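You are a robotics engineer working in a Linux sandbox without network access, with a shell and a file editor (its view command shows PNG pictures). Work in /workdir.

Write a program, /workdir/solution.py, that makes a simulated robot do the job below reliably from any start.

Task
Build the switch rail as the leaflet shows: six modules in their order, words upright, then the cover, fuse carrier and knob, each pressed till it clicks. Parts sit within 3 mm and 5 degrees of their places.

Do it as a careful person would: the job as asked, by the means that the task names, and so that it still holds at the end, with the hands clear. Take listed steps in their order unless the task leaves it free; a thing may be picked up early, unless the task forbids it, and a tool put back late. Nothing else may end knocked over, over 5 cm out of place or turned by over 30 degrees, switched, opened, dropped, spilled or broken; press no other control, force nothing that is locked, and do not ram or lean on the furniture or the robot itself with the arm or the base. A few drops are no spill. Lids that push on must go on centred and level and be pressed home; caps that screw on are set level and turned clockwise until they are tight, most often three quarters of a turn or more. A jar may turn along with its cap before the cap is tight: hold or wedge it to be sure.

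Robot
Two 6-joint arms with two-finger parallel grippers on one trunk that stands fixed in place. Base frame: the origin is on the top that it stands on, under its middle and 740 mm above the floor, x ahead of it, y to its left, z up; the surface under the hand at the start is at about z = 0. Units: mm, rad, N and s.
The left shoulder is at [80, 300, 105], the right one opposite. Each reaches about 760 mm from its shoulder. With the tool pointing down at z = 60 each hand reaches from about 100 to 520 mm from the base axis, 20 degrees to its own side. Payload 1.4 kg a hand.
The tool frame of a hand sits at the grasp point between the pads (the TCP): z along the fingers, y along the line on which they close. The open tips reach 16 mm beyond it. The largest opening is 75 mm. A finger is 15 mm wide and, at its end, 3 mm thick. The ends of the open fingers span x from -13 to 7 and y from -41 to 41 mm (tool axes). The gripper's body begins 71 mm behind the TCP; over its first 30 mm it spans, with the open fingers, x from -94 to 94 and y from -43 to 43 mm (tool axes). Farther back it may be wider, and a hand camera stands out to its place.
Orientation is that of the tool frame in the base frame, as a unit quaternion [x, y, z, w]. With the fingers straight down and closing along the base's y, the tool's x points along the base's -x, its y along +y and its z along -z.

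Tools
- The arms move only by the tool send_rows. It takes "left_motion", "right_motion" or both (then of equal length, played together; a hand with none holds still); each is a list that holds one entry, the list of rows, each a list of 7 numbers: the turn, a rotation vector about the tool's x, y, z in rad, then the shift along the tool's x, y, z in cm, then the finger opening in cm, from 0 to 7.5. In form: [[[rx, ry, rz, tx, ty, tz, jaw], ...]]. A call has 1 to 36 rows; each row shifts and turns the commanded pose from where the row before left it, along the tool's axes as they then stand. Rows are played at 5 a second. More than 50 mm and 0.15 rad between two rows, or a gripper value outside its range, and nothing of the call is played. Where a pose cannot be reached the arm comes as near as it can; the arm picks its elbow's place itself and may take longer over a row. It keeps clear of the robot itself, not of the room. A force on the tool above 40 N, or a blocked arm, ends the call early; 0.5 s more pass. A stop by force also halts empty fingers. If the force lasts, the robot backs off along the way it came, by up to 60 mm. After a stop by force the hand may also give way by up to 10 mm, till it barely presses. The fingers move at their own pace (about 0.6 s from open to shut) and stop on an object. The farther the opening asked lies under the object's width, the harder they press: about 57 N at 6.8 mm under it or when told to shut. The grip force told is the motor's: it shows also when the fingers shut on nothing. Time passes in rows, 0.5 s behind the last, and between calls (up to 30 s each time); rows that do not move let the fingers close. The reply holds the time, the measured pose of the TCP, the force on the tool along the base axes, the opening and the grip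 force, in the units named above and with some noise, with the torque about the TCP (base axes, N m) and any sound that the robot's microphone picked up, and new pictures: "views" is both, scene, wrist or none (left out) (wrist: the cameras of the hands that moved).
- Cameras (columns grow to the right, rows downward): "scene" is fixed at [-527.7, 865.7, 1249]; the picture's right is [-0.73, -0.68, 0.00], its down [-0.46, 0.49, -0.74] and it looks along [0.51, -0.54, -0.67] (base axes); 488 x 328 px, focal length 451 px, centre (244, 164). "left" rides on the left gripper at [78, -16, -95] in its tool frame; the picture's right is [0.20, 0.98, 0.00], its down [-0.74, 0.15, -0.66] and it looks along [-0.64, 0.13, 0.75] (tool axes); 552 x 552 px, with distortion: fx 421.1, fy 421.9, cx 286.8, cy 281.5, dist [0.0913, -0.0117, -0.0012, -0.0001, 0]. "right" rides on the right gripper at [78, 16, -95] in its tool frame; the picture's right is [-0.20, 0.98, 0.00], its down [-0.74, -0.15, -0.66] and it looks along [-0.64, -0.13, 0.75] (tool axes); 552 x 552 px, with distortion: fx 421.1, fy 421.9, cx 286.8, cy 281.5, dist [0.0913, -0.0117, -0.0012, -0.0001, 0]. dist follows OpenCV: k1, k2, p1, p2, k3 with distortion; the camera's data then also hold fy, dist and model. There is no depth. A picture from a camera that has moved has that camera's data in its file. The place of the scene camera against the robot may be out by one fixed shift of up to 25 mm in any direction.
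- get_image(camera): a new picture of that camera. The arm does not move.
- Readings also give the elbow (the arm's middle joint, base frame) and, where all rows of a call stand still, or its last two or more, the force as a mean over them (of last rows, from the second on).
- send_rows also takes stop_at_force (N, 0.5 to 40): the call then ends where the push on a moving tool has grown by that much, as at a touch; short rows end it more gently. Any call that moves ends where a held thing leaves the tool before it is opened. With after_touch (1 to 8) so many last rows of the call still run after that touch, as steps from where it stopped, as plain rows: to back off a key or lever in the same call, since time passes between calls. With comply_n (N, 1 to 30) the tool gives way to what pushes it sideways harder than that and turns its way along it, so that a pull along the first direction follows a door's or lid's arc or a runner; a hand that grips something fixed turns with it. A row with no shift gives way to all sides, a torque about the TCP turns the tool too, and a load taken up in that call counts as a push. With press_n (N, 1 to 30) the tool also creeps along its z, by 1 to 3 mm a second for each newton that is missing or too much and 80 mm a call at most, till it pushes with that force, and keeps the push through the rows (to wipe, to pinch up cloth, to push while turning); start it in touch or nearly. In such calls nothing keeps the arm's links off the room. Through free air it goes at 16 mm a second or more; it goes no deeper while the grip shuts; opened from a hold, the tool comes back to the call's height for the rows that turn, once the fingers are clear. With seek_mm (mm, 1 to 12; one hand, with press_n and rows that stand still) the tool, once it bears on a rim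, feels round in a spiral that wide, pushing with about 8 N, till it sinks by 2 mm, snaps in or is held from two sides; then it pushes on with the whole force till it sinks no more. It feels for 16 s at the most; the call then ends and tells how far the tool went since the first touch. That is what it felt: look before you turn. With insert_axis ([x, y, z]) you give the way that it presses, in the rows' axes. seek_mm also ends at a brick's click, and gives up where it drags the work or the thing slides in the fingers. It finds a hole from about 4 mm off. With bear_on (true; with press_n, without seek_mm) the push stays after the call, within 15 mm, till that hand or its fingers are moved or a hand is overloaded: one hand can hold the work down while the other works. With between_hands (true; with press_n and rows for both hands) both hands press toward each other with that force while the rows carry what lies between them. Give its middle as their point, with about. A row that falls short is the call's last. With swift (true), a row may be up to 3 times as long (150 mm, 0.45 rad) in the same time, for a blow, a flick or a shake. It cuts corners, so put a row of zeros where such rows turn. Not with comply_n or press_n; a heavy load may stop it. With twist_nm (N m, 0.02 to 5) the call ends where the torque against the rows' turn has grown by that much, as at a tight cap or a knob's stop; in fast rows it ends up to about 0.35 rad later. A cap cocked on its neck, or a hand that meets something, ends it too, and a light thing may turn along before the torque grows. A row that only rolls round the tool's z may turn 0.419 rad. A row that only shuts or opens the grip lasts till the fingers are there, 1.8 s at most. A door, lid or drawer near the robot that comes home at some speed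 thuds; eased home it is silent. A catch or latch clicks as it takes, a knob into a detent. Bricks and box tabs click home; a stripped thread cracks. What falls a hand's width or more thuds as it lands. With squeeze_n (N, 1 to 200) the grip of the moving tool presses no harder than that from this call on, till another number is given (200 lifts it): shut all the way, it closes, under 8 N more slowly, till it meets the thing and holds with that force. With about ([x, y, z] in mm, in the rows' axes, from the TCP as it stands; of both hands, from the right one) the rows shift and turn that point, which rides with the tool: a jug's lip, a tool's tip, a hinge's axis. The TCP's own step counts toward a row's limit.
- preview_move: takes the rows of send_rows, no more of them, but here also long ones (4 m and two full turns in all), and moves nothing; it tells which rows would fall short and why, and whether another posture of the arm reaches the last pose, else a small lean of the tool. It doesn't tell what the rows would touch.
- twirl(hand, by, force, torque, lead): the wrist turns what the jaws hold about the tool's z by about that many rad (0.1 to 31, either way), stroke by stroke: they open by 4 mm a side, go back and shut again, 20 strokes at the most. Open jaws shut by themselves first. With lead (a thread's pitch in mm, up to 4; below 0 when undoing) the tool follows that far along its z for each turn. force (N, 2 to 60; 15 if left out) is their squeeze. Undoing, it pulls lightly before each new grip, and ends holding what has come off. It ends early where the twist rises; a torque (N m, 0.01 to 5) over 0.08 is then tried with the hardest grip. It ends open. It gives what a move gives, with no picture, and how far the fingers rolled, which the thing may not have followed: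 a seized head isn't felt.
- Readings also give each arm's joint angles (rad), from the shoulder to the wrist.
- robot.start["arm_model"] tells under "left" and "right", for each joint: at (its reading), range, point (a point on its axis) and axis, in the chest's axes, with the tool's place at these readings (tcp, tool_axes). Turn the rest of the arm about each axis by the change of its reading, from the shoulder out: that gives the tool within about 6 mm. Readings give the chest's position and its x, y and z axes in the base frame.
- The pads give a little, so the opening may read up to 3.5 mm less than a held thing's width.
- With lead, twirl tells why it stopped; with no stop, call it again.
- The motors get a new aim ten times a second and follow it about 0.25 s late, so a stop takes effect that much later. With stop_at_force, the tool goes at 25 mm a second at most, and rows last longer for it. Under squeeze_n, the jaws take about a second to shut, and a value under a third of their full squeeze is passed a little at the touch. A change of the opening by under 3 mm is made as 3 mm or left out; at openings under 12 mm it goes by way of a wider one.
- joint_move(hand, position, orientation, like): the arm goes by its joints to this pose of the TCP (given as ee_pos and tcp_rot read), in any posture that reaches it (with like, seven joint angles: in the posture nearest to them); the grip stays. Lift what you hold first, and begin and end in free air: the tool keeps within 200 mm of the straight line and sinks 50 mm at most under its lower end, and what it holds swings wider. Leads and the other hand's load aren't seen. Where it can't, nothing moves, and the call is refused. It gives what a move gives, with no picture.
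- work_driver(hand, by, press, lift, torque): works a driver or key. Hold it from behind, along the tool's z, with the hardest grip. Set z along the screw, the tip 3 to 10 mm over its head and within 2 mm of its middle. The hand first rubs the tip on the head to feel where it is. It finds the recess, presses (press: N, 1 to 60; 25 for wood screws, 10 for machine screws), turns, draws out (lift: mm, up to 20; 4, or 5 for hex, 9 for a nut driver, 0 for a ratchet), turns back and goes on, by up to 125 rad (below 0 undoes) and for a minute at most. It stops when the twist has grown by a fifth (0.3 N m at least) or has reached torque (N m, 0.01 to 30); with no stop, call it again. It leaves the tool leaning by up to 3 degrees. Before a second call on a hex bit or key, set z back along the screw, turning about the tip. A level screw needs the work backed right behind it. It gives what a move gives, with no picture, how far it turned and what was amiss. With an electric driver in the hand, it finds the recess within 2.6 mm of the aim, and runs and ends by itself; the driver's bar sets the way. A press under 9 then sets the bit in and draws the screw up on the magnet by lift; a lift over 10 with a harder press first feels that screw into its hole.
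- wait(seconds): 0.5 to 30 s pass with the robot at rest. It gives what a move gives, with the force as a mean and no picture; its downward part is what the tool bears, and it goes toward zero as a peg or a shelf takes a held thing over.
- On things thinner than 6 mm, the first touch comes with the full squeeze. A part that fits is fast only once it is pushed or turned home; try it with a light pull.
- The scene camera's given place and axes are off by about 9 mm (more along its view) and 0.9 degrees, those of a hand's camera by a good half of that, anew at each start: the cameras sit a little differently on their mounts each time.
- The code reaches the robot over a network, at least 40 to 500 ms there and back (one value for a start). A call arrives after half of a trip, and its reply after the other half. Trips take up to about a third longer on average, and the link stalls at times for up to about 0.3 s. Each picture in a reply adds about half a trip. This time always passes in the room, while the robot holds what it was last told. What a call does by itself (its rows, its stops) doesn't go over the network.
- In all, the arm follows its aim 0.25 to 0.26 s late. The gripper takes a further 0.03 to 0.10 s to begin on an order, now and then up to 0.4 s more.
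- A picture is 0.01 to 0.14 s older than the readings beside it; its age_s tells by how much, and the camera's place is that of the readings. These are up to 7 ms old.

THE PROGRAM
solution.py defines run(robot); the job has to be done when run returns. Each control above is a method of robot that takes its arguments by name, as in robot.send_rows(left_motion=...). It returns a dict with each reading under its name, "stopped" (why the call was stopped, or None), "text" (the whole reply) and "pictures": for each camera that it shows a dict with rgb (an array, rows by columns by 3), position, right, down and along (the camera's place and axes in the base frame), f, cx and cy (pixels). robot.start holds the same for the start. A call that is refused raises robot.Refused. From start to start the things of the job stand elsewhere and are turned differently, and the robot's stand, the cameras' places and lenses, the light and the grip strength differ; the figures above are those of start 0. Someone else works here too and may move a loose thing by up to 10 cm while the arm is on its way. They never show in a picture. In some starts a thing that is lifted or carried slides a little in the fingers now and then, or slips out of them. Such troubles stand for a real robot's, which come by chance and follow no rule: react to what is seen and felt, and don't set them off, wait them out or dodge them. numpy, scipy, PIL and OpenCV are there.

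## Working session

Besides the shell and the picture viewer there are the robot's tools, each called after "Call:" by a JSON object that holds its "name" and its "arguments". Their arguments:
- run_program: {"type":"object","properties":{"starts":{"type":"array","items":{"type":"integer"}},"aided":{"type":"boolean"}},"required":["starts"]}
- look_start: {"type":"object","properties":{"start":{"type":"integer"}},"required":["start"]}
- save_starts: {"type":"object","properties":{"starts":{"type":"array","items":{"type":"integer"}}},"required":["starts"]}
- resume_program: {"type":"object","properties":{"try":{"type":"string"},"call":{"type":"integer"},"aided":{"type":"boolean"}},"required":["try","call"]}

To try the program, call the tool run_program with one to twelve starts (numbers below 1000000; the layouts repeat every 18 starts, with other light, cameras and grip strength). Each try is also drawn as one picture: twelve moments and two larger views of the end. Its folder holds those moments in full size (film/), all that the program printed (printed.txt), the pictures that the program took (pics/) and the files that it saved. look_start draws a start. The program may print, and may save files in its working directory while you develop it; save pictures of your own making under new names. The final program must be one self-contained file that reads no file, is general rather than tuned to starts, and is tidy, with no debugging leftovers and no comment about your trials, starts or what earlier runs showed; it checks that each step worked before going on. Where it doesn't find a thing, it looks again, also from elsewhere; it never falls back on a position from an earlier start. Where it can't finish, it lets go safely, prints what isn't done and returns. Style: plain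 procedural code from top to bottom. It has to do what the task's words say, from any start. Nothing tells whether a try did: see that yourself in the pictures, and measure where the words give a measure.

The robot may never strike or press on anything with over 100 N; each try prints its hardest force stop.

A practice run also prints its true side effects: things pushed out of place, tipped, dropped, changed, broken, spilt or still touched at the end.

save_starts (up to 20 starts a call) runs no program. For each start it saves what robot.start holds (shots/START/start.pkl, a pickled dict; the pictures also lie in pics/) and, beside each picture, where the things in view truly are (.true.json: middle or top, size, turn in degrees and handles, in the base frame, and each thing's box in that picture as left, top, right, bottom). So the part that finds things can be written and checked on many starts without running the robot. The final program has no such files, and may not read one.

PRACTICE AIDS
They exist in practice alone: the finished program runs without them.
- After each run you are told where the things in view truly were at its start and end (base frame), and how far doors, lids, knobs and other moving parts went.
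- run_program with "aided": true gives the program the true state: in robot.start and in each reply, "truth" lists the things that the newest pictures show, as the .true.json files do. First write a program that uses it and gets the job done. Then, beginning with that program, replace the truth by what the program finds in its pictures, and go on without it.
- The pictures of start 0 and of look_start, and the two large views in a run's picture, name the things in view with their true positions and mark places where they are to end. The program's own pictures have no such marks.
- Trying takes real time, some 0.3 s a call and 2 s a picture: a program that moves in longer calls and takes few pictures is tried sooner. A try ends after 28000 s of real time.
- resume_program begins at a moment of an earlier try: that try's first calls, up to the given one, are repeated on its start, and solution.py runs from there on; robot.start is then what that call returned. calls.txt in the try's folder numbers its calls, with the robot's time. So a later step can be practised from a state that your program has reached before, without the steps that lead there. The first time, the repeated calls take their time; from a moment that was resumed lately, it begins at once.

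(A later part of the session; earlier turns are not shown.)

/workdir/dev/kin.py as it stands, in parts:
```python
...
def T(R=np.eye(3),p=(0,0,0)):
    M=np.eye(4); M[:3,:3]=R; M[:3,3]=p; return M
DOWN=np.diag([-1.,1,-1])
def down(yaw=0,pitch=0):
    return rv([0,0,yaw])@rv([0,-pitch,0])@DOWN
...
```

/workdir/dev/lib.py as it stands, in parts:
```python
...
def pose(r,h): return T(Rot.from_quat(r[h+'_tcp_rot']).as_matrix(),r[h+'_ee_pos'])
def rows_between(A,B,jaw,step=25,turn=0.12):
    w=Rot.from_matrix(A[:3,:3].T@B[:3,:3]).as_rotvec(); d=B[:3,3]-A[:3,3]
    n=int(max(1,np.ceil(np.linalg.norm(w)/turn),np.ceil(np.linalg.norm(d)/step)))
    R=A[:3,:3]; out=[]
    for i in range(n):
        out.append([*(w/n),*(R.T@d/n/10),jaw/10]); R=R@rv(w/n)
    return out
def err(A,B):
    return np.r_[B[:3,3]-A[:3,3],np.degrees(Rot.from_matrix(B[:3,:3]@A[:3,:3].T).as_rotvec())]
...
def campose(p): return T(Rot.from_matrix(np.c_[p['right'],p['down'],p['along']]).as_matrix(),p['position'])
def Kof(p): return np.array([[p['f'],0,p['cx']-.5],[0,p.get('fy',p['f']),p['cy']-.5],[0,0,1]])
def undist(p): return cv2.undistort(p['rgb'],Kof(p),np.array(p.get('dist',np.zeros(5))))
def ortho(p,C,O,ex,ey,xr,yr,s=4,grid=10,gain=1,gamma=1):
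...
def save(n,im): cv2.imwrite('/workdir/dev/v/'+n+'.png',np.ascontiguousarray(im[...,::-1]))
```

View /workdir/dev/v/a.png

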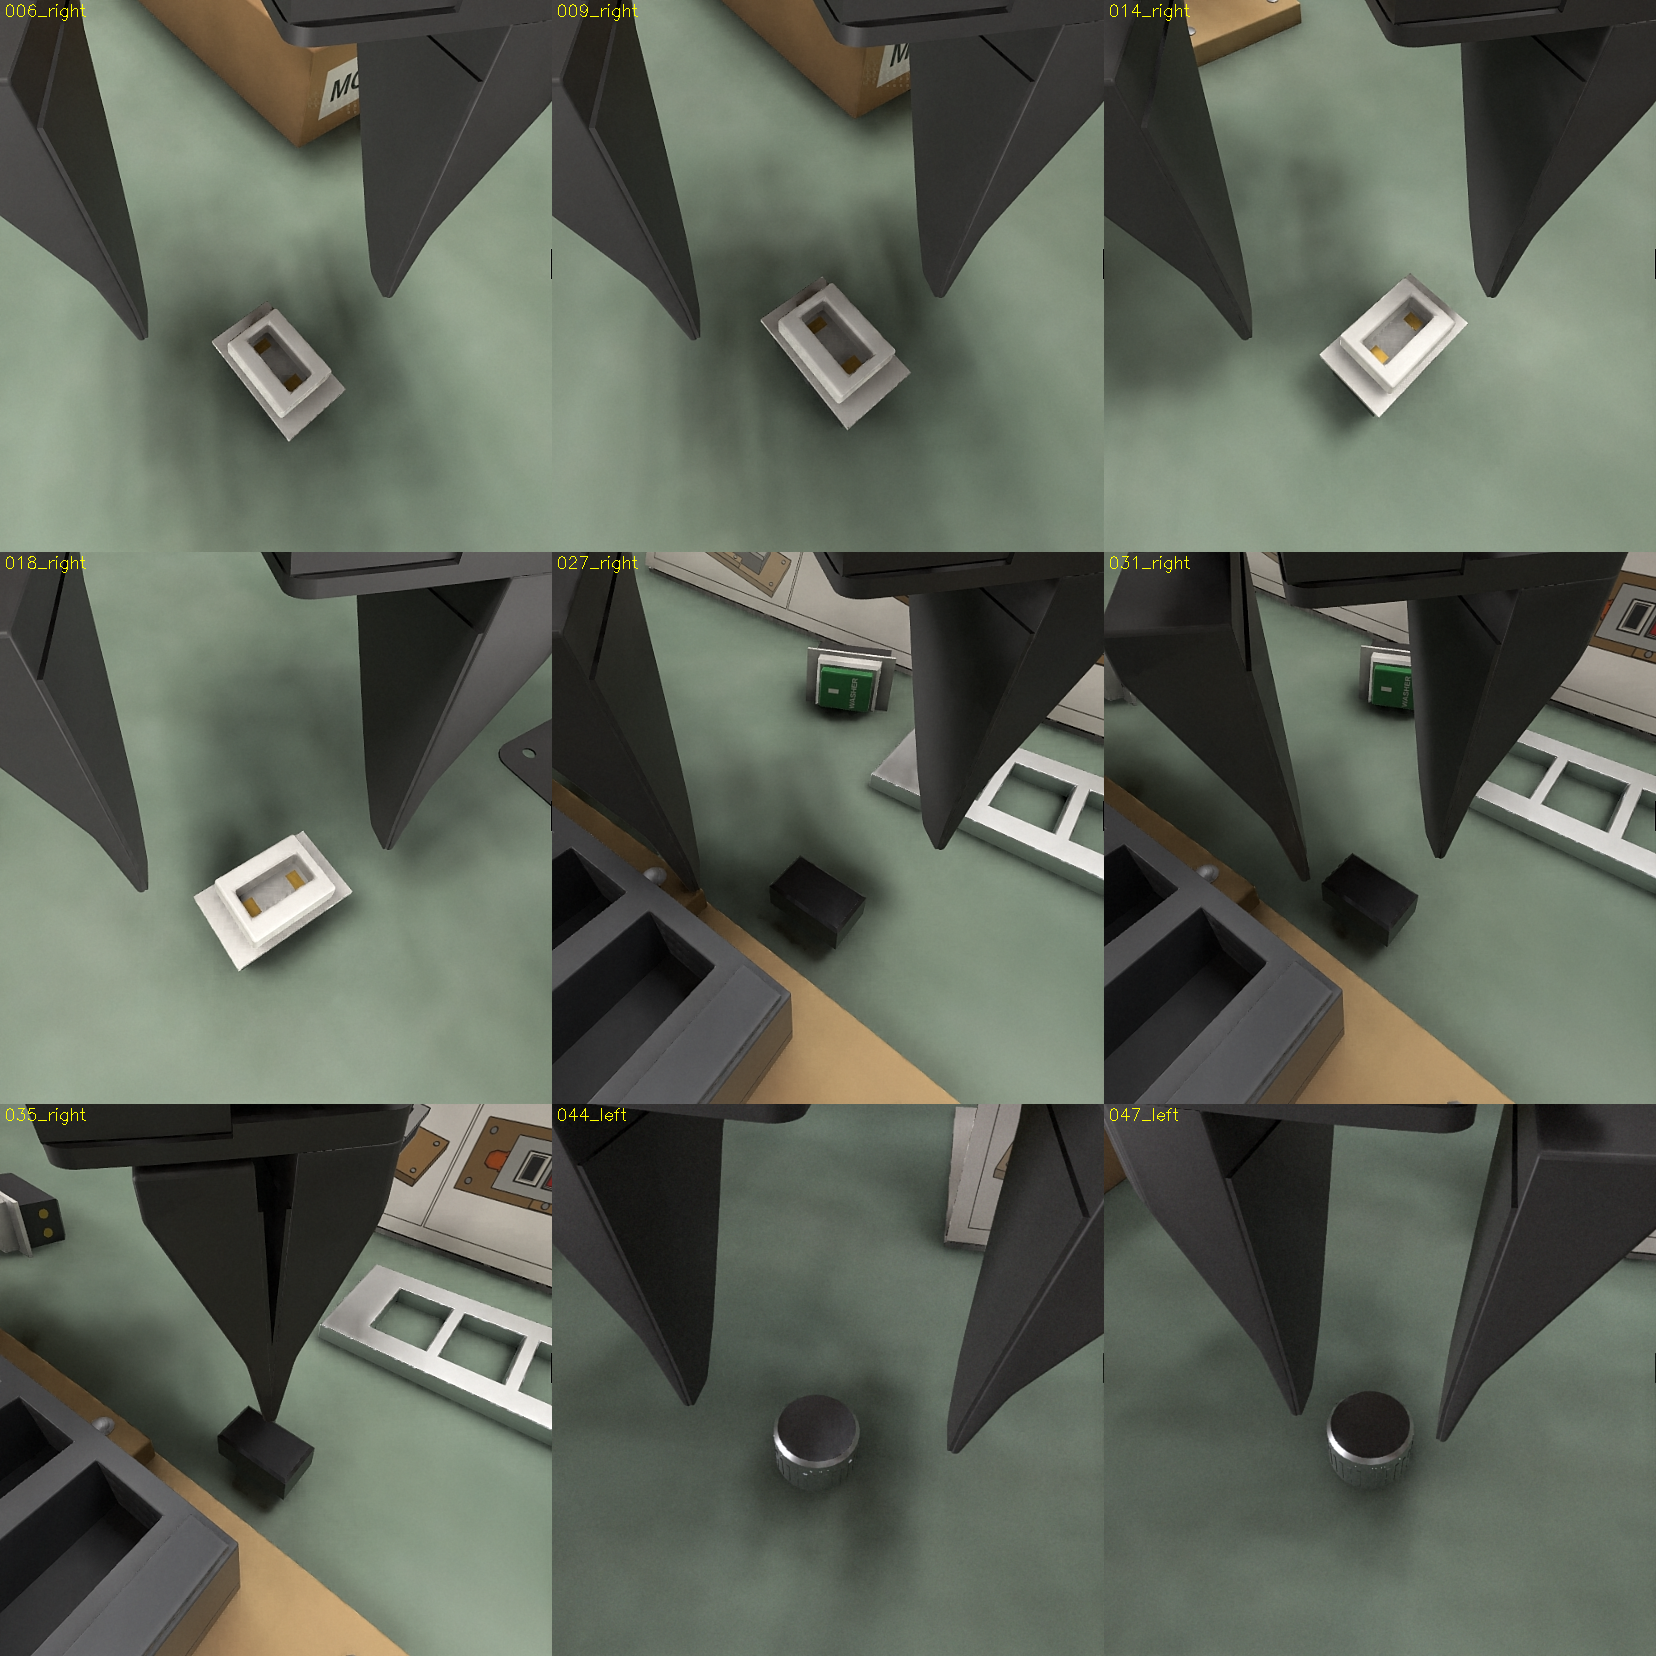

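```bash
cd /workdir/dev; rm v/a.png; cat > t1.py <<'E'
from lib import *
log=pickle.load(open('/workdir/runs/005_start2/log.pkl','rb'))
print(log[-1].keys())
out=[]
for r,ax,yaw in [(log[-3],1,90),(log[-2],0,0),(log[-1],0,0)]:
    p=r['pictures']['left']; Tt=T(down(np.radians(yaw)),(369,-120,128.5))
    out.append(ortho(p,campose(p),Tt[:3,3],Tt[:3,ax],Tt[:3,2],(-130,130) if ax==1 else (-130,110),(-240,40),s=2,gamma=.55))
save('a',np.hstack(out))
E
python3 t1.py
```

```text
dict_keys(['stopped', 'text', 'taken', 'truth', 'pictures'])
```

View /workdir/dev/v/a.png

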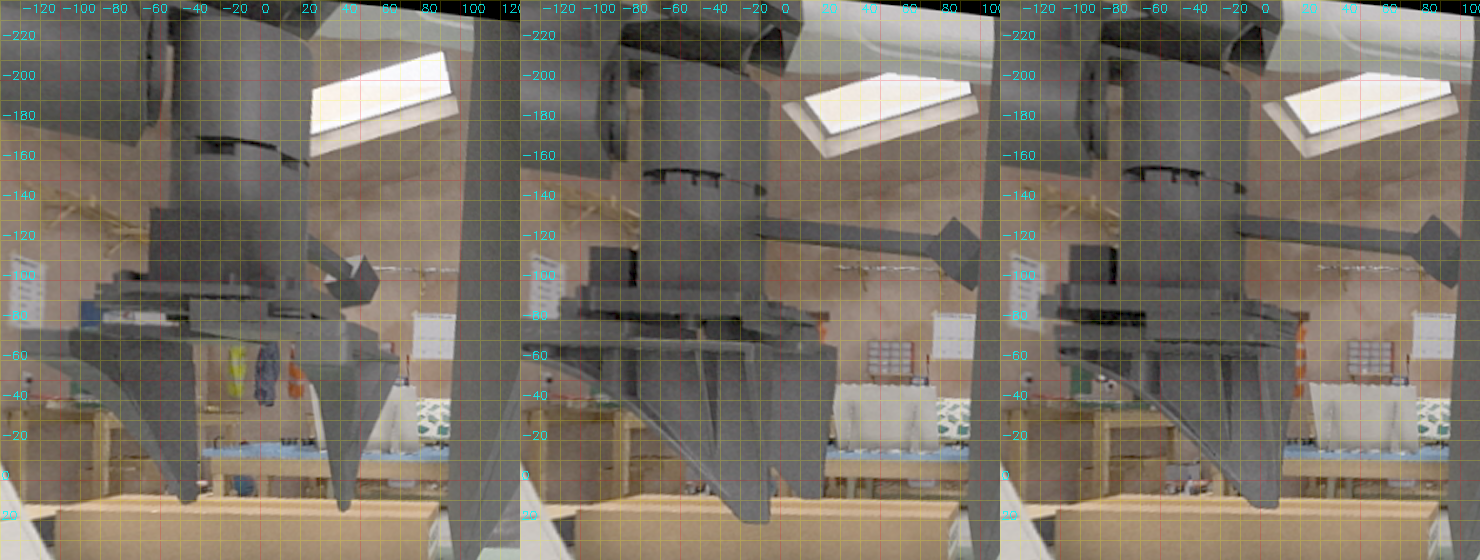

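```bash
cd /workdir/dev
cat > geo.py <<'E'
import numpy as np, cv2
from scipy.spatial import ConvexHull
from scipy.spatial.transform import Rotation

def turn(v):
    return cv2.Rodrigues(np.asarray(v,float))[0]
def frame(R=np.eye(3),p=(0,0,0)):
    M=np.eye(4); M[:3,:3]=R; M[:3,3]=p; return M
def inv(M): return frame(M[:3,:3].T,-M[:3,:3].T@M[:3,3])
def apply(M,P): return np.asarray(P)@M[:3,:3].T+M[:3,3]
def rotvec(R): return Rotation.from_matrix(R).as_rotvec()
MAT,BLACK,WHITE,GREY,RED,BLUE,GREEN,YELLOW,WOOD,ORANGE,SLATE,METAL=range(12)
def prism(outline,z0,z1,paint,smooth=False):
    o=np.array(outline,float); n=len(o)
    lo=np.c_[o,np.full(n,z0)]; hi=np.c_[o,np.full(n,z1)]
    d=np.roll(o,-1,0)-o; nr=np.c_[d[:,1],-d[:,0],np.zeros(n)]; nr/=np.linalg.norm(nr,axis=1)[:,None]
    normals=np.vstack([nr,[0,0,1],[0,0,-1]]); offs=np.r_[(nr*lo).sum(1),z1,-z0]
    a=np.vstack([lo,hi,lo]); b=np.vstack([np.roll(lo,-1,0),np.roll(hi,-1,0),hi])
    return dict(corners=np.vstack([lo,hi]),normals=normals,offsets=offs,a=a,b=b,paint=paint)
def box(sx,sy,z0,z1,paint,x=0,y=0):
    return prism(np.array([[-1,-1],[1,-1],[1,1],[-1,1]])*[sx/2,sy/2]+[x,y],z0,z1,paint)
def drum(d,z0,z1,paint,x=0,y=0,n=24):
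    a=np.arange(n)*2*np.pi/n
    return prism(np.c_[np.cos(a),np.sin(a)]*d/2+[x,y],z0,z1,paint)
def grid(sx,sy,hx,hy,xs,z0,z1,paint):
    out=[box(sx,(sy-hy)/2,z0,z1,paint,0,s*(sy+hy)/4) for s in (-1,1)]
    e=np.r_[-sx/2,np.ravel([[x-hx/2,x+hx/2] for x in xs]),sx/2].reshape(-1,2)
    return out+[box(b-a,hy,z0,z1,paint,(a+b)/2) for a,b in e]
def cast(pieces,origin,dirs):
    n=len(dirs); depth=np.full(n,np.inf); paint=np.zeros(n,int); normal=np.zeros((n,3))
    for p in pieces:
        den=dirs@p['normals'].T; den[np.abs(den)<1e-9]=1e-9
        t=(p['offsets']-origin@p['normals'].T)/den
        tin=np.where(den<0,t,-np.inf); k=tin.argmax(1); tin=tin[np.arange(n),k]
        hit=(tin<np.where(den>0,t,np.inf).min(1))&(tin>0)&(tin<depth)
        depth[hit]=tin[hit]; paint[hit]=p['paint']; normal[hit]=p['normals'][k[hit]]
    return depth,paint,normal
def edge_samples(pieces,step,counts=None):
    a=np.vstack([p['a'] for p in pieces]); b=np.vstack([p['b'] for p in pieces])
    L=np.linalg.norm(b-a,axis=1)
    n=np.maximum(1,np.round(L/step)).astype(int) if counts is None else counts
    i=np.repeat(np.arange(len(a)),n); s=np.concatenate([(np.arange(k)+.5)/k for k in n])
    return a[i]+(b-a)[i]*s[:,None],((b-a)/L[:,None])[i],n
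def project(K,Q): 
    return Q[...,:2]/Q[...,2:]*[K[0,0],K[1,1]]+K[:2,2]
def rays(K,uv):
    return np.concatenate([(uv-K[:2,2])/[K[0,0],K[1,1]],np.ones(uv.shape[:-1]+(1,))],-1)
def visible_edges(K,pieces,M,P,D,free=None):
    """M: object in camera frame"""
    Q=apply(M,P); ok=Q[:,2]>20; Q[~ok,2]=20
    uv=project(K,Q); t=project(K,Q+D@M[:3,:3].T*.1)-uv; t/=np.linalg.norm(t,axis=1)[:,None]+1e-12
    nr=np.c_[-t[:,1],t[:,0]]
    ok&=(uv>6).all(1)&(uv<545).all(1)
    if free is not None:
        ij=np.clip(np.round(uv).astype(int),0,551); ok&=free[ij[:,1],ij[:,0]]>0
    i=np.flatnonzero(ok); o=inv(M)[:3,3]
    d1,p1,n1=cast(pieces,o,rays(K,uv[i]-.1*nr[i])@M[:3,:3]); d2,p2,n2=cast(pieces,o,rays(K,uv[i]+.1*nr[i])@M[:3,:3])
    near=np.minimum(d1,d2); seen=np.abs(near-Q[i,2])<.6
    jump=np.maximum(d1,d2)>near+.8
    keep=seen&(jump|(p1!=p2)|((n1*n2).sum(1)<.8))
    i=i[keep]
    return i,uv[i],nr[i],p1[keep],p2[keep]
SHADE=np.array([3,0,5,3,3,3,3,3,3,3,1,3])
def find_edges(img,uv,nr,p1,p2,reach):
    s=np.arange(-reach-1.5,reach+1.6,.5); t=np.c_[nr[:,1],-nr[:,0]]
    prof=0
    for k in (-1.5,0,1.5):
        g=(uv[:,None]+s[None,:,None]*nr[:,None]+k*t[:,None]).astype(np.float32)
        prof=prof+cv2.remap(img,g[...,0],g[...,1],cv2.INTER_LINEAR,borderMode=cv2.BORDER_REPLICATE)/3
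    g=prof[:,3:]-prof[:,:-3]; s=(s[3:]+s[:-3])/2
    m=np.linalg.norm(g,axis=2)
    sign=np.sign(SHADE[p2]-SHADE[p1])*(np.abs(SHADE[p2]-SHADE[p1])>=2)
    good=(g[...,0]*sign[:,None]>=0)
    peak=(m[:,1:-1]>=m[:,2:])&(m[:,1:-1]>m[:,:-2])&good[:,1:-1]
    sc=peak*np.sqrt(m[:,1:-1])*np.exp(-.5*(s[1:-1]/reach)**2)
    k=sc.argmax(1)+1; r=np.arange(len(uv))
    a,b,c=m[r,k-1],m[r,k],m[r,k+1]
    off=s[k]+.25*(a-c)/np.minimum(a-2*b+c,-1e-6)
    w=np.clip((b-3)/8,0,1)*(sc.max(1)>0)
    return off,w
def feat(rgb):
    x=cv2.GaussianBlur(rgb.astype(np.float32),(0,0),.6)
    x=np.sqrt(x+4)*16
    L=x.mean(2)
    return np.dstack([L,1.5*cv2.GaussianBlur(x[...,1]-(x[...,0]+x[...,2])/2,(0,0),.6),.8*cv2.GaussianBlur(x[...,0]-x[...,2],(0,0),.6)])
def nudge(M,x,c):
    R=turn(x[3:]); return frame(R,c-R@c+x[:3])@M
def fit(K,img,pieces,M,reaches=(8,6,4,3,2,2),step=2,free=None,prior=(20,.2)):
    P,D,_=edge_samples(pieces,step); c0=P.mean(0)
    for reach in reaches:
        i,uv,nr,p1,p2=visible_edges(K,pieces,M,P,D,free)
        off,w=find_edges(img,uv,nr,p1,p2,reach); tgt=(uv*nr).sum(1)+off
        for it in range(4):
            Q=apply(M,P[i]); c=apply(M,c0); r=tgt-(project(K,Q)*nr).sum(1)
            g=np.c_[nr*[K[0,0],K[1,1]]/Q[:,2:],np.zeros(len(i))]; g[:,2]=-(g[:,:2]*Q[:,:2]).sum(1)/Q[:,2]
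            J=np.c_[g,np.cross(Q-c,g)]; ww=w/(1+(r/(reach/4))**2)
            x=np.linalg.solve(J.T@(J*ww[:,None])+np.diag(np.repeat(1/np.square(prior),3))*20,J.T@(ww*r))
            M=nudge(M,x,c)
    return M,dict(i=i,nr=nr,tgt=tgt,r=r,w=w,inl=np.mean((np.abs(r)<1)*(w>.1)))
def draw(rgb,K,pieces,M,s=2,col=(255,0,255),im=None,gamma=.7):
    if im is None: im=cv2.resize((255*(rgb/255.)**gamma).astype(np.uint8),None,fx=s,fy=s,interpolation=cv2.INTER_CUBIC)
    P,D,_=edge_samples(pieces,1.2)
    i,uv,*_=visible_edges(K,pieces,M,P,D)
    for u in (uv+.5)*s-.5: cv2.circle(im,(int(round(u[0])),int(round(u[1]))),0,col,-1)
    return im
E
cat > t2.py <<'E'
from lib import *
log=pickle.load(open('/workdir/runs/004_start2/log.pkl','rb'))
out=[]
for k in [5,6,9,10]:
    p=list(log[k]['pictures'].values())[0]
    out.append(ortho(p,campose(p),(0,0,42),(0,-1,0),(1,0,0),(-130,200),(360,240),s=3,gamma=.6))
save('a',np.vstack(out))
E
python3 t2.py
```

```text
(no output)
```

View /workdir/dev/v/a.png

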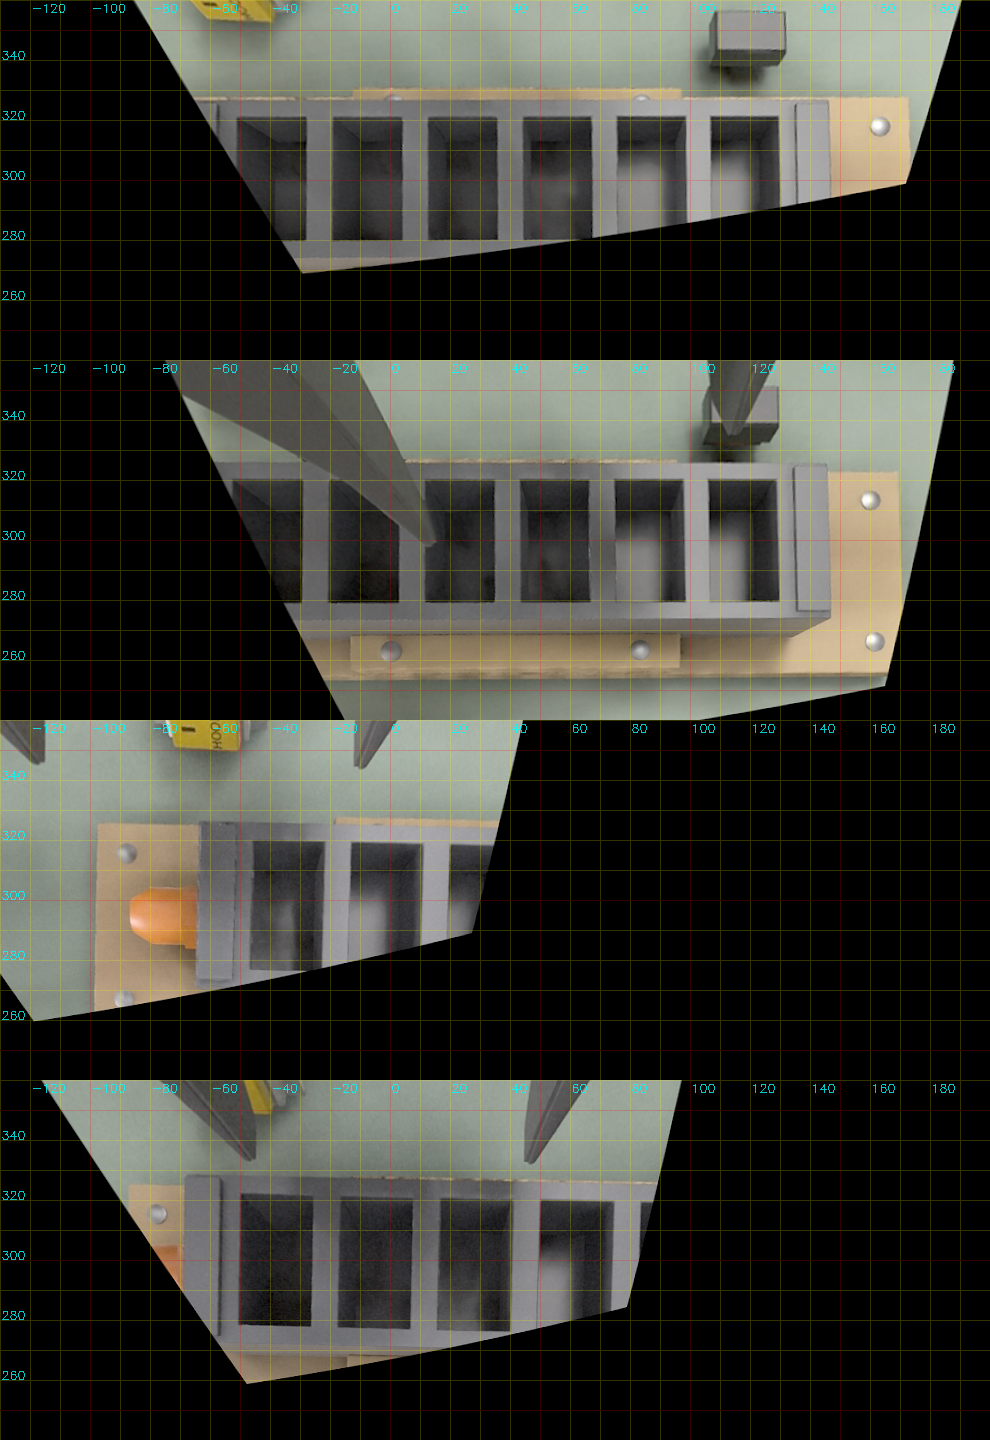

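```bash
cd /workdir/dev; cat > arm.py <<'E'
from geo import *
HOME=np.array([0,0,np.pi/2,np.pi/2,np.pi/2,0])
def spin(axis,a):
    a=np.asarray(a,float); c,s=np.cos(a),np.sin(a); R=np.zeros(a.shape+(3,3)); i,j=(axis+1)%3,(axis+2)%3
    R[...,axis,axis]=1; R[...,i,i]=R[...,j,j]=c; R[...,j,i]=s; R[...,i,j]=-s
    return R
def read_arm(start,hand):
    m=start['arm_model'][hand]; k=[0,1,3,4,5,6]; chest=np.array(start['chest position'])
    pts=np.array(m['point'])[k]+chest; axes=np.array(m['axis'])[k]; M=np.eye(4)
    for i,d in enumerate(HOME-np.array(m['at'])[k]):
        R=turn(axes[i]*d); step=frame(R,pts[i]-R@pts[i])
        pts[i],axes[i],M=apply(M,pts[i]),M[:3,:3]@axes[i],M@step
    tool=M@frame(np.array(m['tool_axes']).T,np.array(m['tcp'])+chest)
    tool[:3,:3]=np.round(tool[:3,:3])
    return dict(points=pts,axes=np.round(axes),tool=tool,limits=np.array(m['range'])[k])
def fk(arm,q):
    M=np.eye(4); pts=[];axes=[]
    for p,a,d in zip(arm['points'],arm['axes'],q-HOME):
        pts.append(apply(M,p)); axes.append(M[:3,:3]@a); R=turn(a*d); M=M@frame(R,p-R@p)
    return M@arm['tool'],np.array(pts),np.array(axes)
def ik(arm,G):
    """joint angles and margin to the limits for tool poses G (...,4,4)"""
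    p=arm['points']; sg=arm['axes'].sum(1)
    wrist=np.array([p[5,0],p[0,1],p[4,2]])
    R=G[...,:3,:3]@arm['tool'][:3,:3].T
    W=G[...,:3,3]+R@(wrist-arm['tool'][:3,3])-[p[0,0],p[0,1],0]
    yaw=np.arctan2(W[...,1],W[...,0]); R=spin(2,-yaw)@R
    pitch=np.arctan2(R[...,0,2],R[...,2,2]); side=-np.arcsin(np.clip(R[...,1,2],-1,1)); roll=np.arctan2(R[...,1,0],R[...,1,1])
    flat=lambda v: v[2]+1j*v[0]
    upper,fore=flat(p[2]-p[1]),flat(p[3]-p[2])
    span=W[...,2]+1j*(np.hypot(W[...,0],W[...,1])+p[0,0])-flat(p[1])-flat(wrist-p[3])*np.exp(1j*pitch)
    c=(abs(span)**2-abs(upper)**2-abs(fore)**2)/(2*abs(upper)*abs(fore))
    elbow=np.arccos(np.clip(c,-1,1))-np.angle(fore/upper)
    shoulder=np.angle(span/(upper+fore*np.exp(1j*elbow)))
    q=HOME+sg*np.stack([yaw,shoulder,elbow,pitch-shoulder-elbow,side,roll],-1)
    margin=np.minimum(q-arm['limits'][:,0],arm['limits'][:,1]-q).min(-1)
    return q,np.minimum(margin,(1-np.abs(c))*2)
if __name__=='__main__':
    import pickle
    from lib import pose
    for s in (0,5):
      st=pickle.load(open(f'/workdir/shots/{s}/start.pkl','rb'))
      for h in ('left','right'):
        a=read_arm(st,h); print(a['points'].T,a['axes'].sum(1),a['tool'][:3,3])
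        print(ik(a,pose(st,h)),st[h+'_joint angles'])
        q=np.array([.5,.3,1.5,1.,2,-1]); print(ik(a,fk(a,q)[0])[0]-q)
    np.set_printoptions(precision=3)
    print(ik(a,frame(Rotation.from_quat([-0.001, 0.954, 0.004, 0.3]).as_matrix(),[480.3, -39.6, 191.0])),[0.621, 0.628, 0.0, 0.784, 1.21, 1.904, 0.531])
E
python3 arm.py
cat > ../solution.py <<'E'
import numpy as np, os, sys, pickle
sys.path.insert(0,'/workdir/dev')
from lib import *
from arm import read_arm, ik, fk, spin, inv, apply
def run(robot):
    log=[]; rng=np.random.default_rng(1)
    cmd={h:pose(robot.start,h) for h in ['left','right']}
    arms={h:read_arm(robot.start,h) for h in cmd}
    mount={h:inv(cmd[h])@campose(robot.start['pictures'][h]) for h in cmd}
    truth={t['name']:t for t in robot.start['truth']}
    c=truth['rail housing carton']['centre']; H=np.array([c[0]-215,c[1]-500,42.])
    def go(h,G,jaw,pic=True):
        q0=ik(arms[h],cmd[h])[0]; q1=ik(arms[h],G)[0]
        n=int(np.abs(q1-q0).max()/.07)+1; rows=[]; A=cmd[h]
        for i in range(1,n+1):
            B=fk(arms[h],q0+(q1-q0)*i/n)[0] if i<n else G
            if i<n: B[2,3]=max(B[2,3],min(cmd[h][2,3],G[2,3]))
            rows+=rows_between(A,B,jaw,45,.14); A=B
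        rows+=[[0]*6+[jaw/10]]*2
        for i in range(0,len(rows),36):
            r=robot.send_rows(**{h+'_motion':[rows[i:i+36]]},views='wrist' if pic and i+36>=len(rows) else 'none')
            if r['stopped']: print(r['text'])
        cmd[h]=G
        if pic: r['hand']=h; r['cmd']=G; r['jaw']=jaw; log.append(r)
    for h,sg in (('left',1),('right',-1)):
        home=cmd[h]
        for j in (75,50,25,0): go(h,home,j)
        n=0
        while n<22:
            R=spin(2,rng.uniform(-np.pi,np.pi))@spin(1,rng.uniform(-.5,.5))@spin(0,rng.uniform(-.4,.4))@DOWN
            aim=H+[rng.uniform(-30,30),rng.uniform(-70,70),0]
            C=T(R)@mount[h]; d=C[:3,:3]@np.array([rng.uniform(-.2,.2),rng.uniform(-.4,0),1])
            G=T(R,aim-d*rng.uniform(150,270)-C[:3,3])
            pts=apply(G,np.array([[0,0,16],[-94,50,-68],[-94,-50,-68],[100,0,-100]]))
            if ik(arms[h],G)[1]<.06 or pts[:,2].min()<75 or pts[:,0].max()>H[0]+170 or pts[:,0].min()<110 or (pts[:,1]*sg).min()<-170: continue
            go(h,G,0); n+=1
        go(h,home,0,False)
    pickle.dump((robot.start,H,log),open('log.pkl','wb'))
E
```

```text
[[ 60.1   80.1   80.12 325.05 364.55 325.06]
 [300.   299.99 299.97 299.97 300.04 299.97]
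 [ 63.9  104.8  368.85 428.79 354.88 319.49]] [-1.  1.  1.  1.  1.  1.] [281.06 300.02 188.52]
(array([0.  , 0.43, 1.31, 1.4 , 1.56, 0.01]), np.float64(0.13890246478776924)) [0.005, 0.429, 0.0, 1.307, 1.398, 1.566, 0.009]
[ 0.  0. -0. -0.  0.  0.]
[[  60.1    80.1    80.09  325.07  364.63  325.11]
 [-300.   -299.97 -299.98 -300.   -300.05 -300.05]
 [  63.9   104.8   368.83  428.79  354.86  319.49]] [ 1.  1.  1.  1. -1. -1.] [ 281.07 -300.05  188.53]
(array([0.  , 0.43, 1.27, 1.43, 1.57, 0.01]), np.float64(0.10245855930351055)) [0.003, 0.433, 0.0, 1.272, 1.433, 1.567, 0.01]
[-0. -0.  0. -0. -0. -0.]
[[ 60.    80.    79.99 324.94 364.49 324.98]
 [300.1  300.09 300.1  300.04 300.12 300.05]
 [ 64.2  105.1  369.13 429.13 355.19 319.83]] [-1.  1.  1.  1.  1.  1.] [280.98 300.07 188.89]
(array([0.  , 0.43, 1.29, 1.42, 1.56, 0.01]), np.float64(0.11864206099518992)) [0.005, 0.433, 0.0, 1.285, 1.417, 1.566, 0.009]
[ 0.  0. -0.  0.  0.  0.]
[[  60.     80.     79.99  324.95  364.47  325.  ]
 [-299.9  -299.87 -299.85 -299.92 -299.96 -299.94]
 [  64.2   105.1   369.16  429.11  355.1   319.81]] [ 1.  1.  1.  1. -1. -1.] [ 280.97 -299.91  188.85]
(array([0.  , 0.43, 1.27, 1.43, 1.57, 0.01]), np.float64(0.10793935139534927)) [0.003, 0.435, 0.0, 1.272, 1.428, 1.567, 0.007]
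[-0. -0.  0. -0. -0. -0.]
(array([0.622, 0.629, 0.783, 1.209, 1.904, 0.53 ]), np.float64(0.28785337176736525)) [0.621, 0.628, 0.0, 0.784, 1.21, 1.904, 0.531]
```

Call:
{"name": "run_program", "arguments": {"starts": [2,7,11], "aided": true}}

```text
start 2: the program ran to its end; ended at 278 s after 59 calls; force stops 0; side effects: none; picture: runs/006_start2/film.png
truly, at the start (base frame, mm): white fuse module middle [230.0, -385.0, 17.0], turned 93.0 degrees; red oven module middle [149.0, -65.0, 14.0], turned 157.0 degrees; blue fridge module middle [214.0, 60.0, 14.0], turned -71.0 degrees; green washer module middle [484.0, -57.0, 14.0], turned 26.0 degrees; yellow hood module middle [392.0, 68.0, 14.0], turned -2.0 degrees; grey dimmer module middle [93.0, 85.0, 14.0], turned -77.0 degrees; switch rail cover middle [464.0, -212.0, 4.0], turned -88.0 degrees; black fuse carrier middle [362.0, -127.0, 10.0], turned 0.0 degrees; dimmer knob middle [392.0, 209.0, 9.0], turned -66.0 degrees; rail housing carton middle [515.0, 460.0, 30.0], turned -92.0 degrees; rail module carton middle [515.0, -540.0, 30.0], turned -88.0 degrees; switch rail leaflet middle [624.0, -40.0, 133.0], turned -90.0 degrees
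truly, at the end (base frame, mm): white fuse module middle [230.0, -385.0, 17.0], turned 93.0 degrees; red oven module middle [149.0, -65.0, 14.0], turned 157.0 degrees; blue fridge module middle [214.0, 60.0, 14.0], turned -71.0 degrees; green washer module middle [484.0, -57.0, 14.0], turned 26.0 degrees; yellow hood module middle [392.0, 68.0, 14.0], turned -2.0 degrees; grey dimmer module middle [93.0, 85.0, 14.0], turned -77.0 degrees; switch rail cover middle [464.0, -212.0, 4.0], turned -88.0 degrees; black fuse carrier middle [362.0, -127.0, 10.0], turned 0.0 degrees; rail housing carton middle [515.0, 460.0, 30.0], turned -92.0 degrees; rail module carton middle [515.0, -540.0, 30.0], turned -88.0 degrees; switch rail leaflet middle [624.0, -40.0, 133.0], turned -90.0 degrees

start 7: the program ran to its end; ended at 272 s after 59 calls; force stops 0; side effects: none; picture: runs/006_start7/film.png
truly, at the start (base frame, mm): white fuse module middle [390.0, -131.0, 17.0], turned 137.0 degrees; red oven module middle [145.0, -224.0, 14.0], turned 35.0 degrees; blue fridge module middle [235.0, 140.0, 14.0], turned -35.0 degrees; green washer module middle [140.0, -139.0, 14.0], turned 161.0 degrees; yellow hood module middle [401.0, 331.0, 14.0], turned -131.0 degrees; grey dimmer module middle [365.0, 52.0, 14.0], turned -39.0 degrees; switch rail cover middle [370.0, -268.0, 4.0], turned 173.0 degrees; black fuse carrier middle [350.0, -378.0, 10.0], turned -21.0 degrees; dimmer knob middle [436.0, 67.0, 9.0], turned -21.0 degrees; rail housing carton middle [515.0, 460.0, 30.0], turned -92.0 degrees; rail module carton middle [515.0, -540.0, 30.0], turned -88.0 degrees; switch rail leaflet middle [624.0, -40.0, 133.0], turned -90.0 degrees
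truly, at the end (base frame, mm): white fuse module middle [390.0, -131.0, 17.0], turned 137.0 degrees; red oven module middle [145.0, -224.0, 14.0], turned 35.0 degrees; blue fridge module middle [235.0, 140.0, 14.0], turned -35.0 degrees; green washer module middle [140.0, -139.0, 14.0], turned 161.0 degrees; yellow hood module middle [401.0, 331.0, 14.0], turned -131.0 degrees; grey dimmer module middle [365.0, 52.0, 14.0], turned -39.0 degrees; switch rail cover middle [370.0, -268.0, 4.0], turned 173.0 degrees; black fuse carrier middle [350.0, -378.0, 10.0], turned -21.0 degrees; dimmer knob middle [436.0, 67.0, 9.0], turned -21.0 degrees; rail housing carton middle [515.0, 460.0, 30.0], turned -92.0 degrees; rail module carton middle [515.0, -540.0, 30.0], turned -88.0 degrees; switch rail leaflet middle [624.0, -40.0, 133.0], turned -90.0 degrees

start 11: the program ran to its end; ended at 263 s after 61 calls; force stops 0; side effects: none; picture: runs/006_start11/film.png
truly, at the start (base frame, mm): white fuse module middle [179.0, -32.0, 17.0], turned 89.0 degrees; red oven module middle [358.0, -196.0, 14.0], turned -41.0 degrees; blue fridge module middle [110.0, 54.0, 14.0], turned 147.0 degrees; green washer module middle [108.0, -156.0, 14.0], turned -30.0 degrees; yellow hood module middle [250.0, 217.0, 14.0], turned 20.0 degrees; grey dimmer module middle [401.0, 213.0, 14.0], turned -162.0 degrees; switch rail cover middle [357.0, 41.0, 4.0], turned -97.0 degrees; black fuse carrier middle [192.0, -105.0, 10.0], turned 144.0 degrees; dimmer knob middle [248.0, 292.0, 9.0], turned -31.0 degrees; rail module carton middle [465.0, -490.0, 30.0], turned -88.0 degrees; rail housing carton middle [465.0, 510.0, 30.0], turned -92.0 degrees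; switch rail leaflet middle [574.0, 10.0, 133.0], turned -90.0 degrees
truly, at the end (base frame, mm): white fuse module middle [179.0, -32.0, 17.0], turned 89.0 degrees; red oven module middle [358.0, -196.0, 14.0], turned -41.0 degrees; blue fridge module middle [110.0, 54.0, 14.0], turned 147.0 degrees; green washer module middle [108.0, -156.0, 14.0], turned -30.0 degrees; yellow hood module middle [250.0, 217.0, 14.0], turned 20.0 degrees; grey dimmer module middle [401.0, 213.0, 14.0], turned -162.0 degrees; switch rail cover middle [357.0, 41.0, 4.0], turned -97.0 degrees; black fuse carrier middle [192.0, -105.0, 10.0], turned 144.0 degrees; dimmer knob middle [248.0, 292.0, 9.0], turned -31.0 degrees; rail module carton middle [465.0, -490.0, 30.0], turned -88.0 degrees; rail housing carton middle [465.0, 510.0, 30.0], turned -92.0 degrees; switch rail leaflet middle [574.0, 10.0, 133.0], turned -90.0 degrees
```

```bash
cd /workdir/dev; cat > t3.py <<'E'
from lib import *
from arm import *
def housing(d):
    top=d['top']
    xs=(np.arange(6)-2.5)*d['pitch']
    P=grid(d['L'],d['W'],d['bx'],d['by'],xs,d['board'],top,SLATE)
    P+=[box(d['rib'],d['ribw'],top,top+d['ribh'],SLATE,s*d['ribx']) for s in (-1,1)]
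    P+=[box(d['BL'],d['BW'],0,d['board'],WOOD,d['bo'])]
    P+=[box(d['CL'],d['CW'],d['board'],d['ct'],WOOD,0,s*d['cy']) for s in (-1,1)]
    P+=[box(d['L']-4,d['W']-4,d['board'],top-22,BLACK)]
    return P
D0=dict(top=42,pitch=32,L=214,W=52,bx=23.4,by=41.4,board=12,rib=11,ribw=50,ribh=2,ribx=101,BL=290,BW=82,bo=0,CL=120,CW=12,ct=20,cy=33)
if __name__=='__main__':
  st,H,log=pickle.load(open('/workdir/runs/006_start7/log.pkl','rb'))
  HW=frame(spin(2,-np.pi/2),[H[0],H[1],0]); out=[]
  for r in log[4:8]+log[30:35]:
    p=r['pictures'][r['hand']]; K=Kof(p); im=undist(p); M=inv(campose(p))@HW
    M2,info=fit(K,feat(im),housing(D0),M,reaches=(20,14,10,8,6,4,3,2),step=4)
    print(err(campose(p),HW@inv(M2)),info['inl'])
    o=draw(im,K,housing(D0),M,1,(0,255,255)); out.append(draw(im,K,housing(D0),M2,1,im=o)[::-1,::-1])
  save('a',np.vstack([np.hstack(out[i:i+3]) for i in (0,3)]))
E
python3 t3.py
```

```text
[ 8.41 21.14  0.3  -2.02  0.97 -5.17] 0.3504531722054381
[27.78  9.88 14.18 -0.08  4.87 -3.31] 0.2733516483516483
[  3.9  -12.56   1.1    4.36   1.28  -2.72] 0.3347222222222222
[-11.39  -5.44  -1.29   3.25  -1.35  -3.17] 0.29362880886426596
[-0.5  -3.99  1.83  1.26  0.75  1.45] 0.5699088145896657
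[-4.23 -2.81  2.92 -0.38 -0.74  0.99] 0.6226415094339622
[-6.08 -3.97  0.87  0.15 -1.43  0.93] 0.5276381909547738
[ 0.08 -5.08 -0.45  0.37  0.35  1.59] 0.6728813559322034
[ 0.23 10.34  0.36 -1.61 -0.11  1.08] 0.4156804733727811
```

View /workdir/dev/v/a.png

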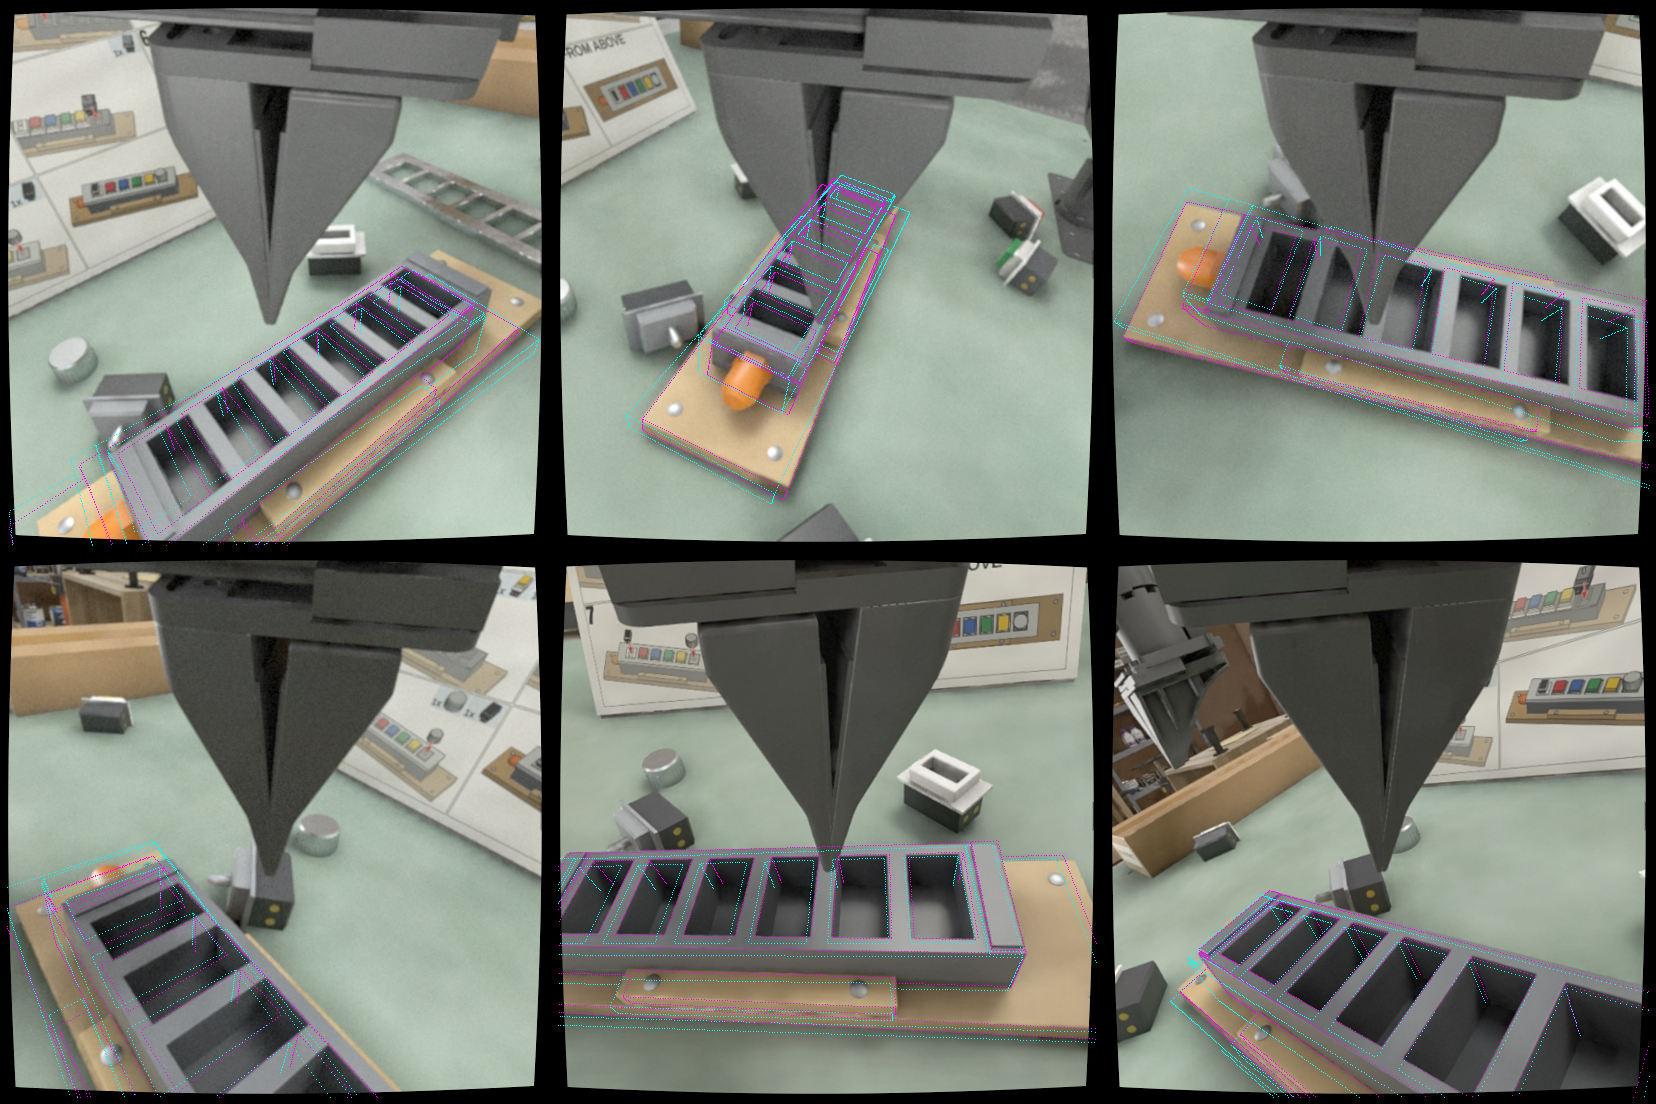

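```bash
cd /workdir/dev; cat > t4.py <<'E'
from lib import *
from arm import *
st,H,log=pickle.load(open('/workdir/runs/006_start11/log.pkl','rb'))
out=[]
for r in [log[26],log[28],log[29]]:
    h=r['hand'];p=r['pictures'][h]; C=inv(pose(r,h))@campose(p); print(r[h+'_grip_width'],C[:3,3])
    out.append(ortho(p,C,(7,0,0),(0,1,0),(0,0,1),(-70,70) if len(out)==0 else (-45,45),(-70,30),s=5,gamma=.5))
r=log[26];p=r['pictures'][h]; C=inv(pose(r,h))@campose(p)
o2=[ortho(p,C,(0,s*37.5,0),(1,0,0),(0,0,1),(-100,60),(-70,30),s=5,gamma=.5) for s in (-1,1)]
save('a',np.vstack([np.hstack(out),np.hstack(o2)]))
E
python3 t4.py
```

```text
74.9 [ 77.94  16.   -95.23]
24.8 [ 77.94  16.   -95.13]
0.0 [ 77.94  16.   -95.13]
```

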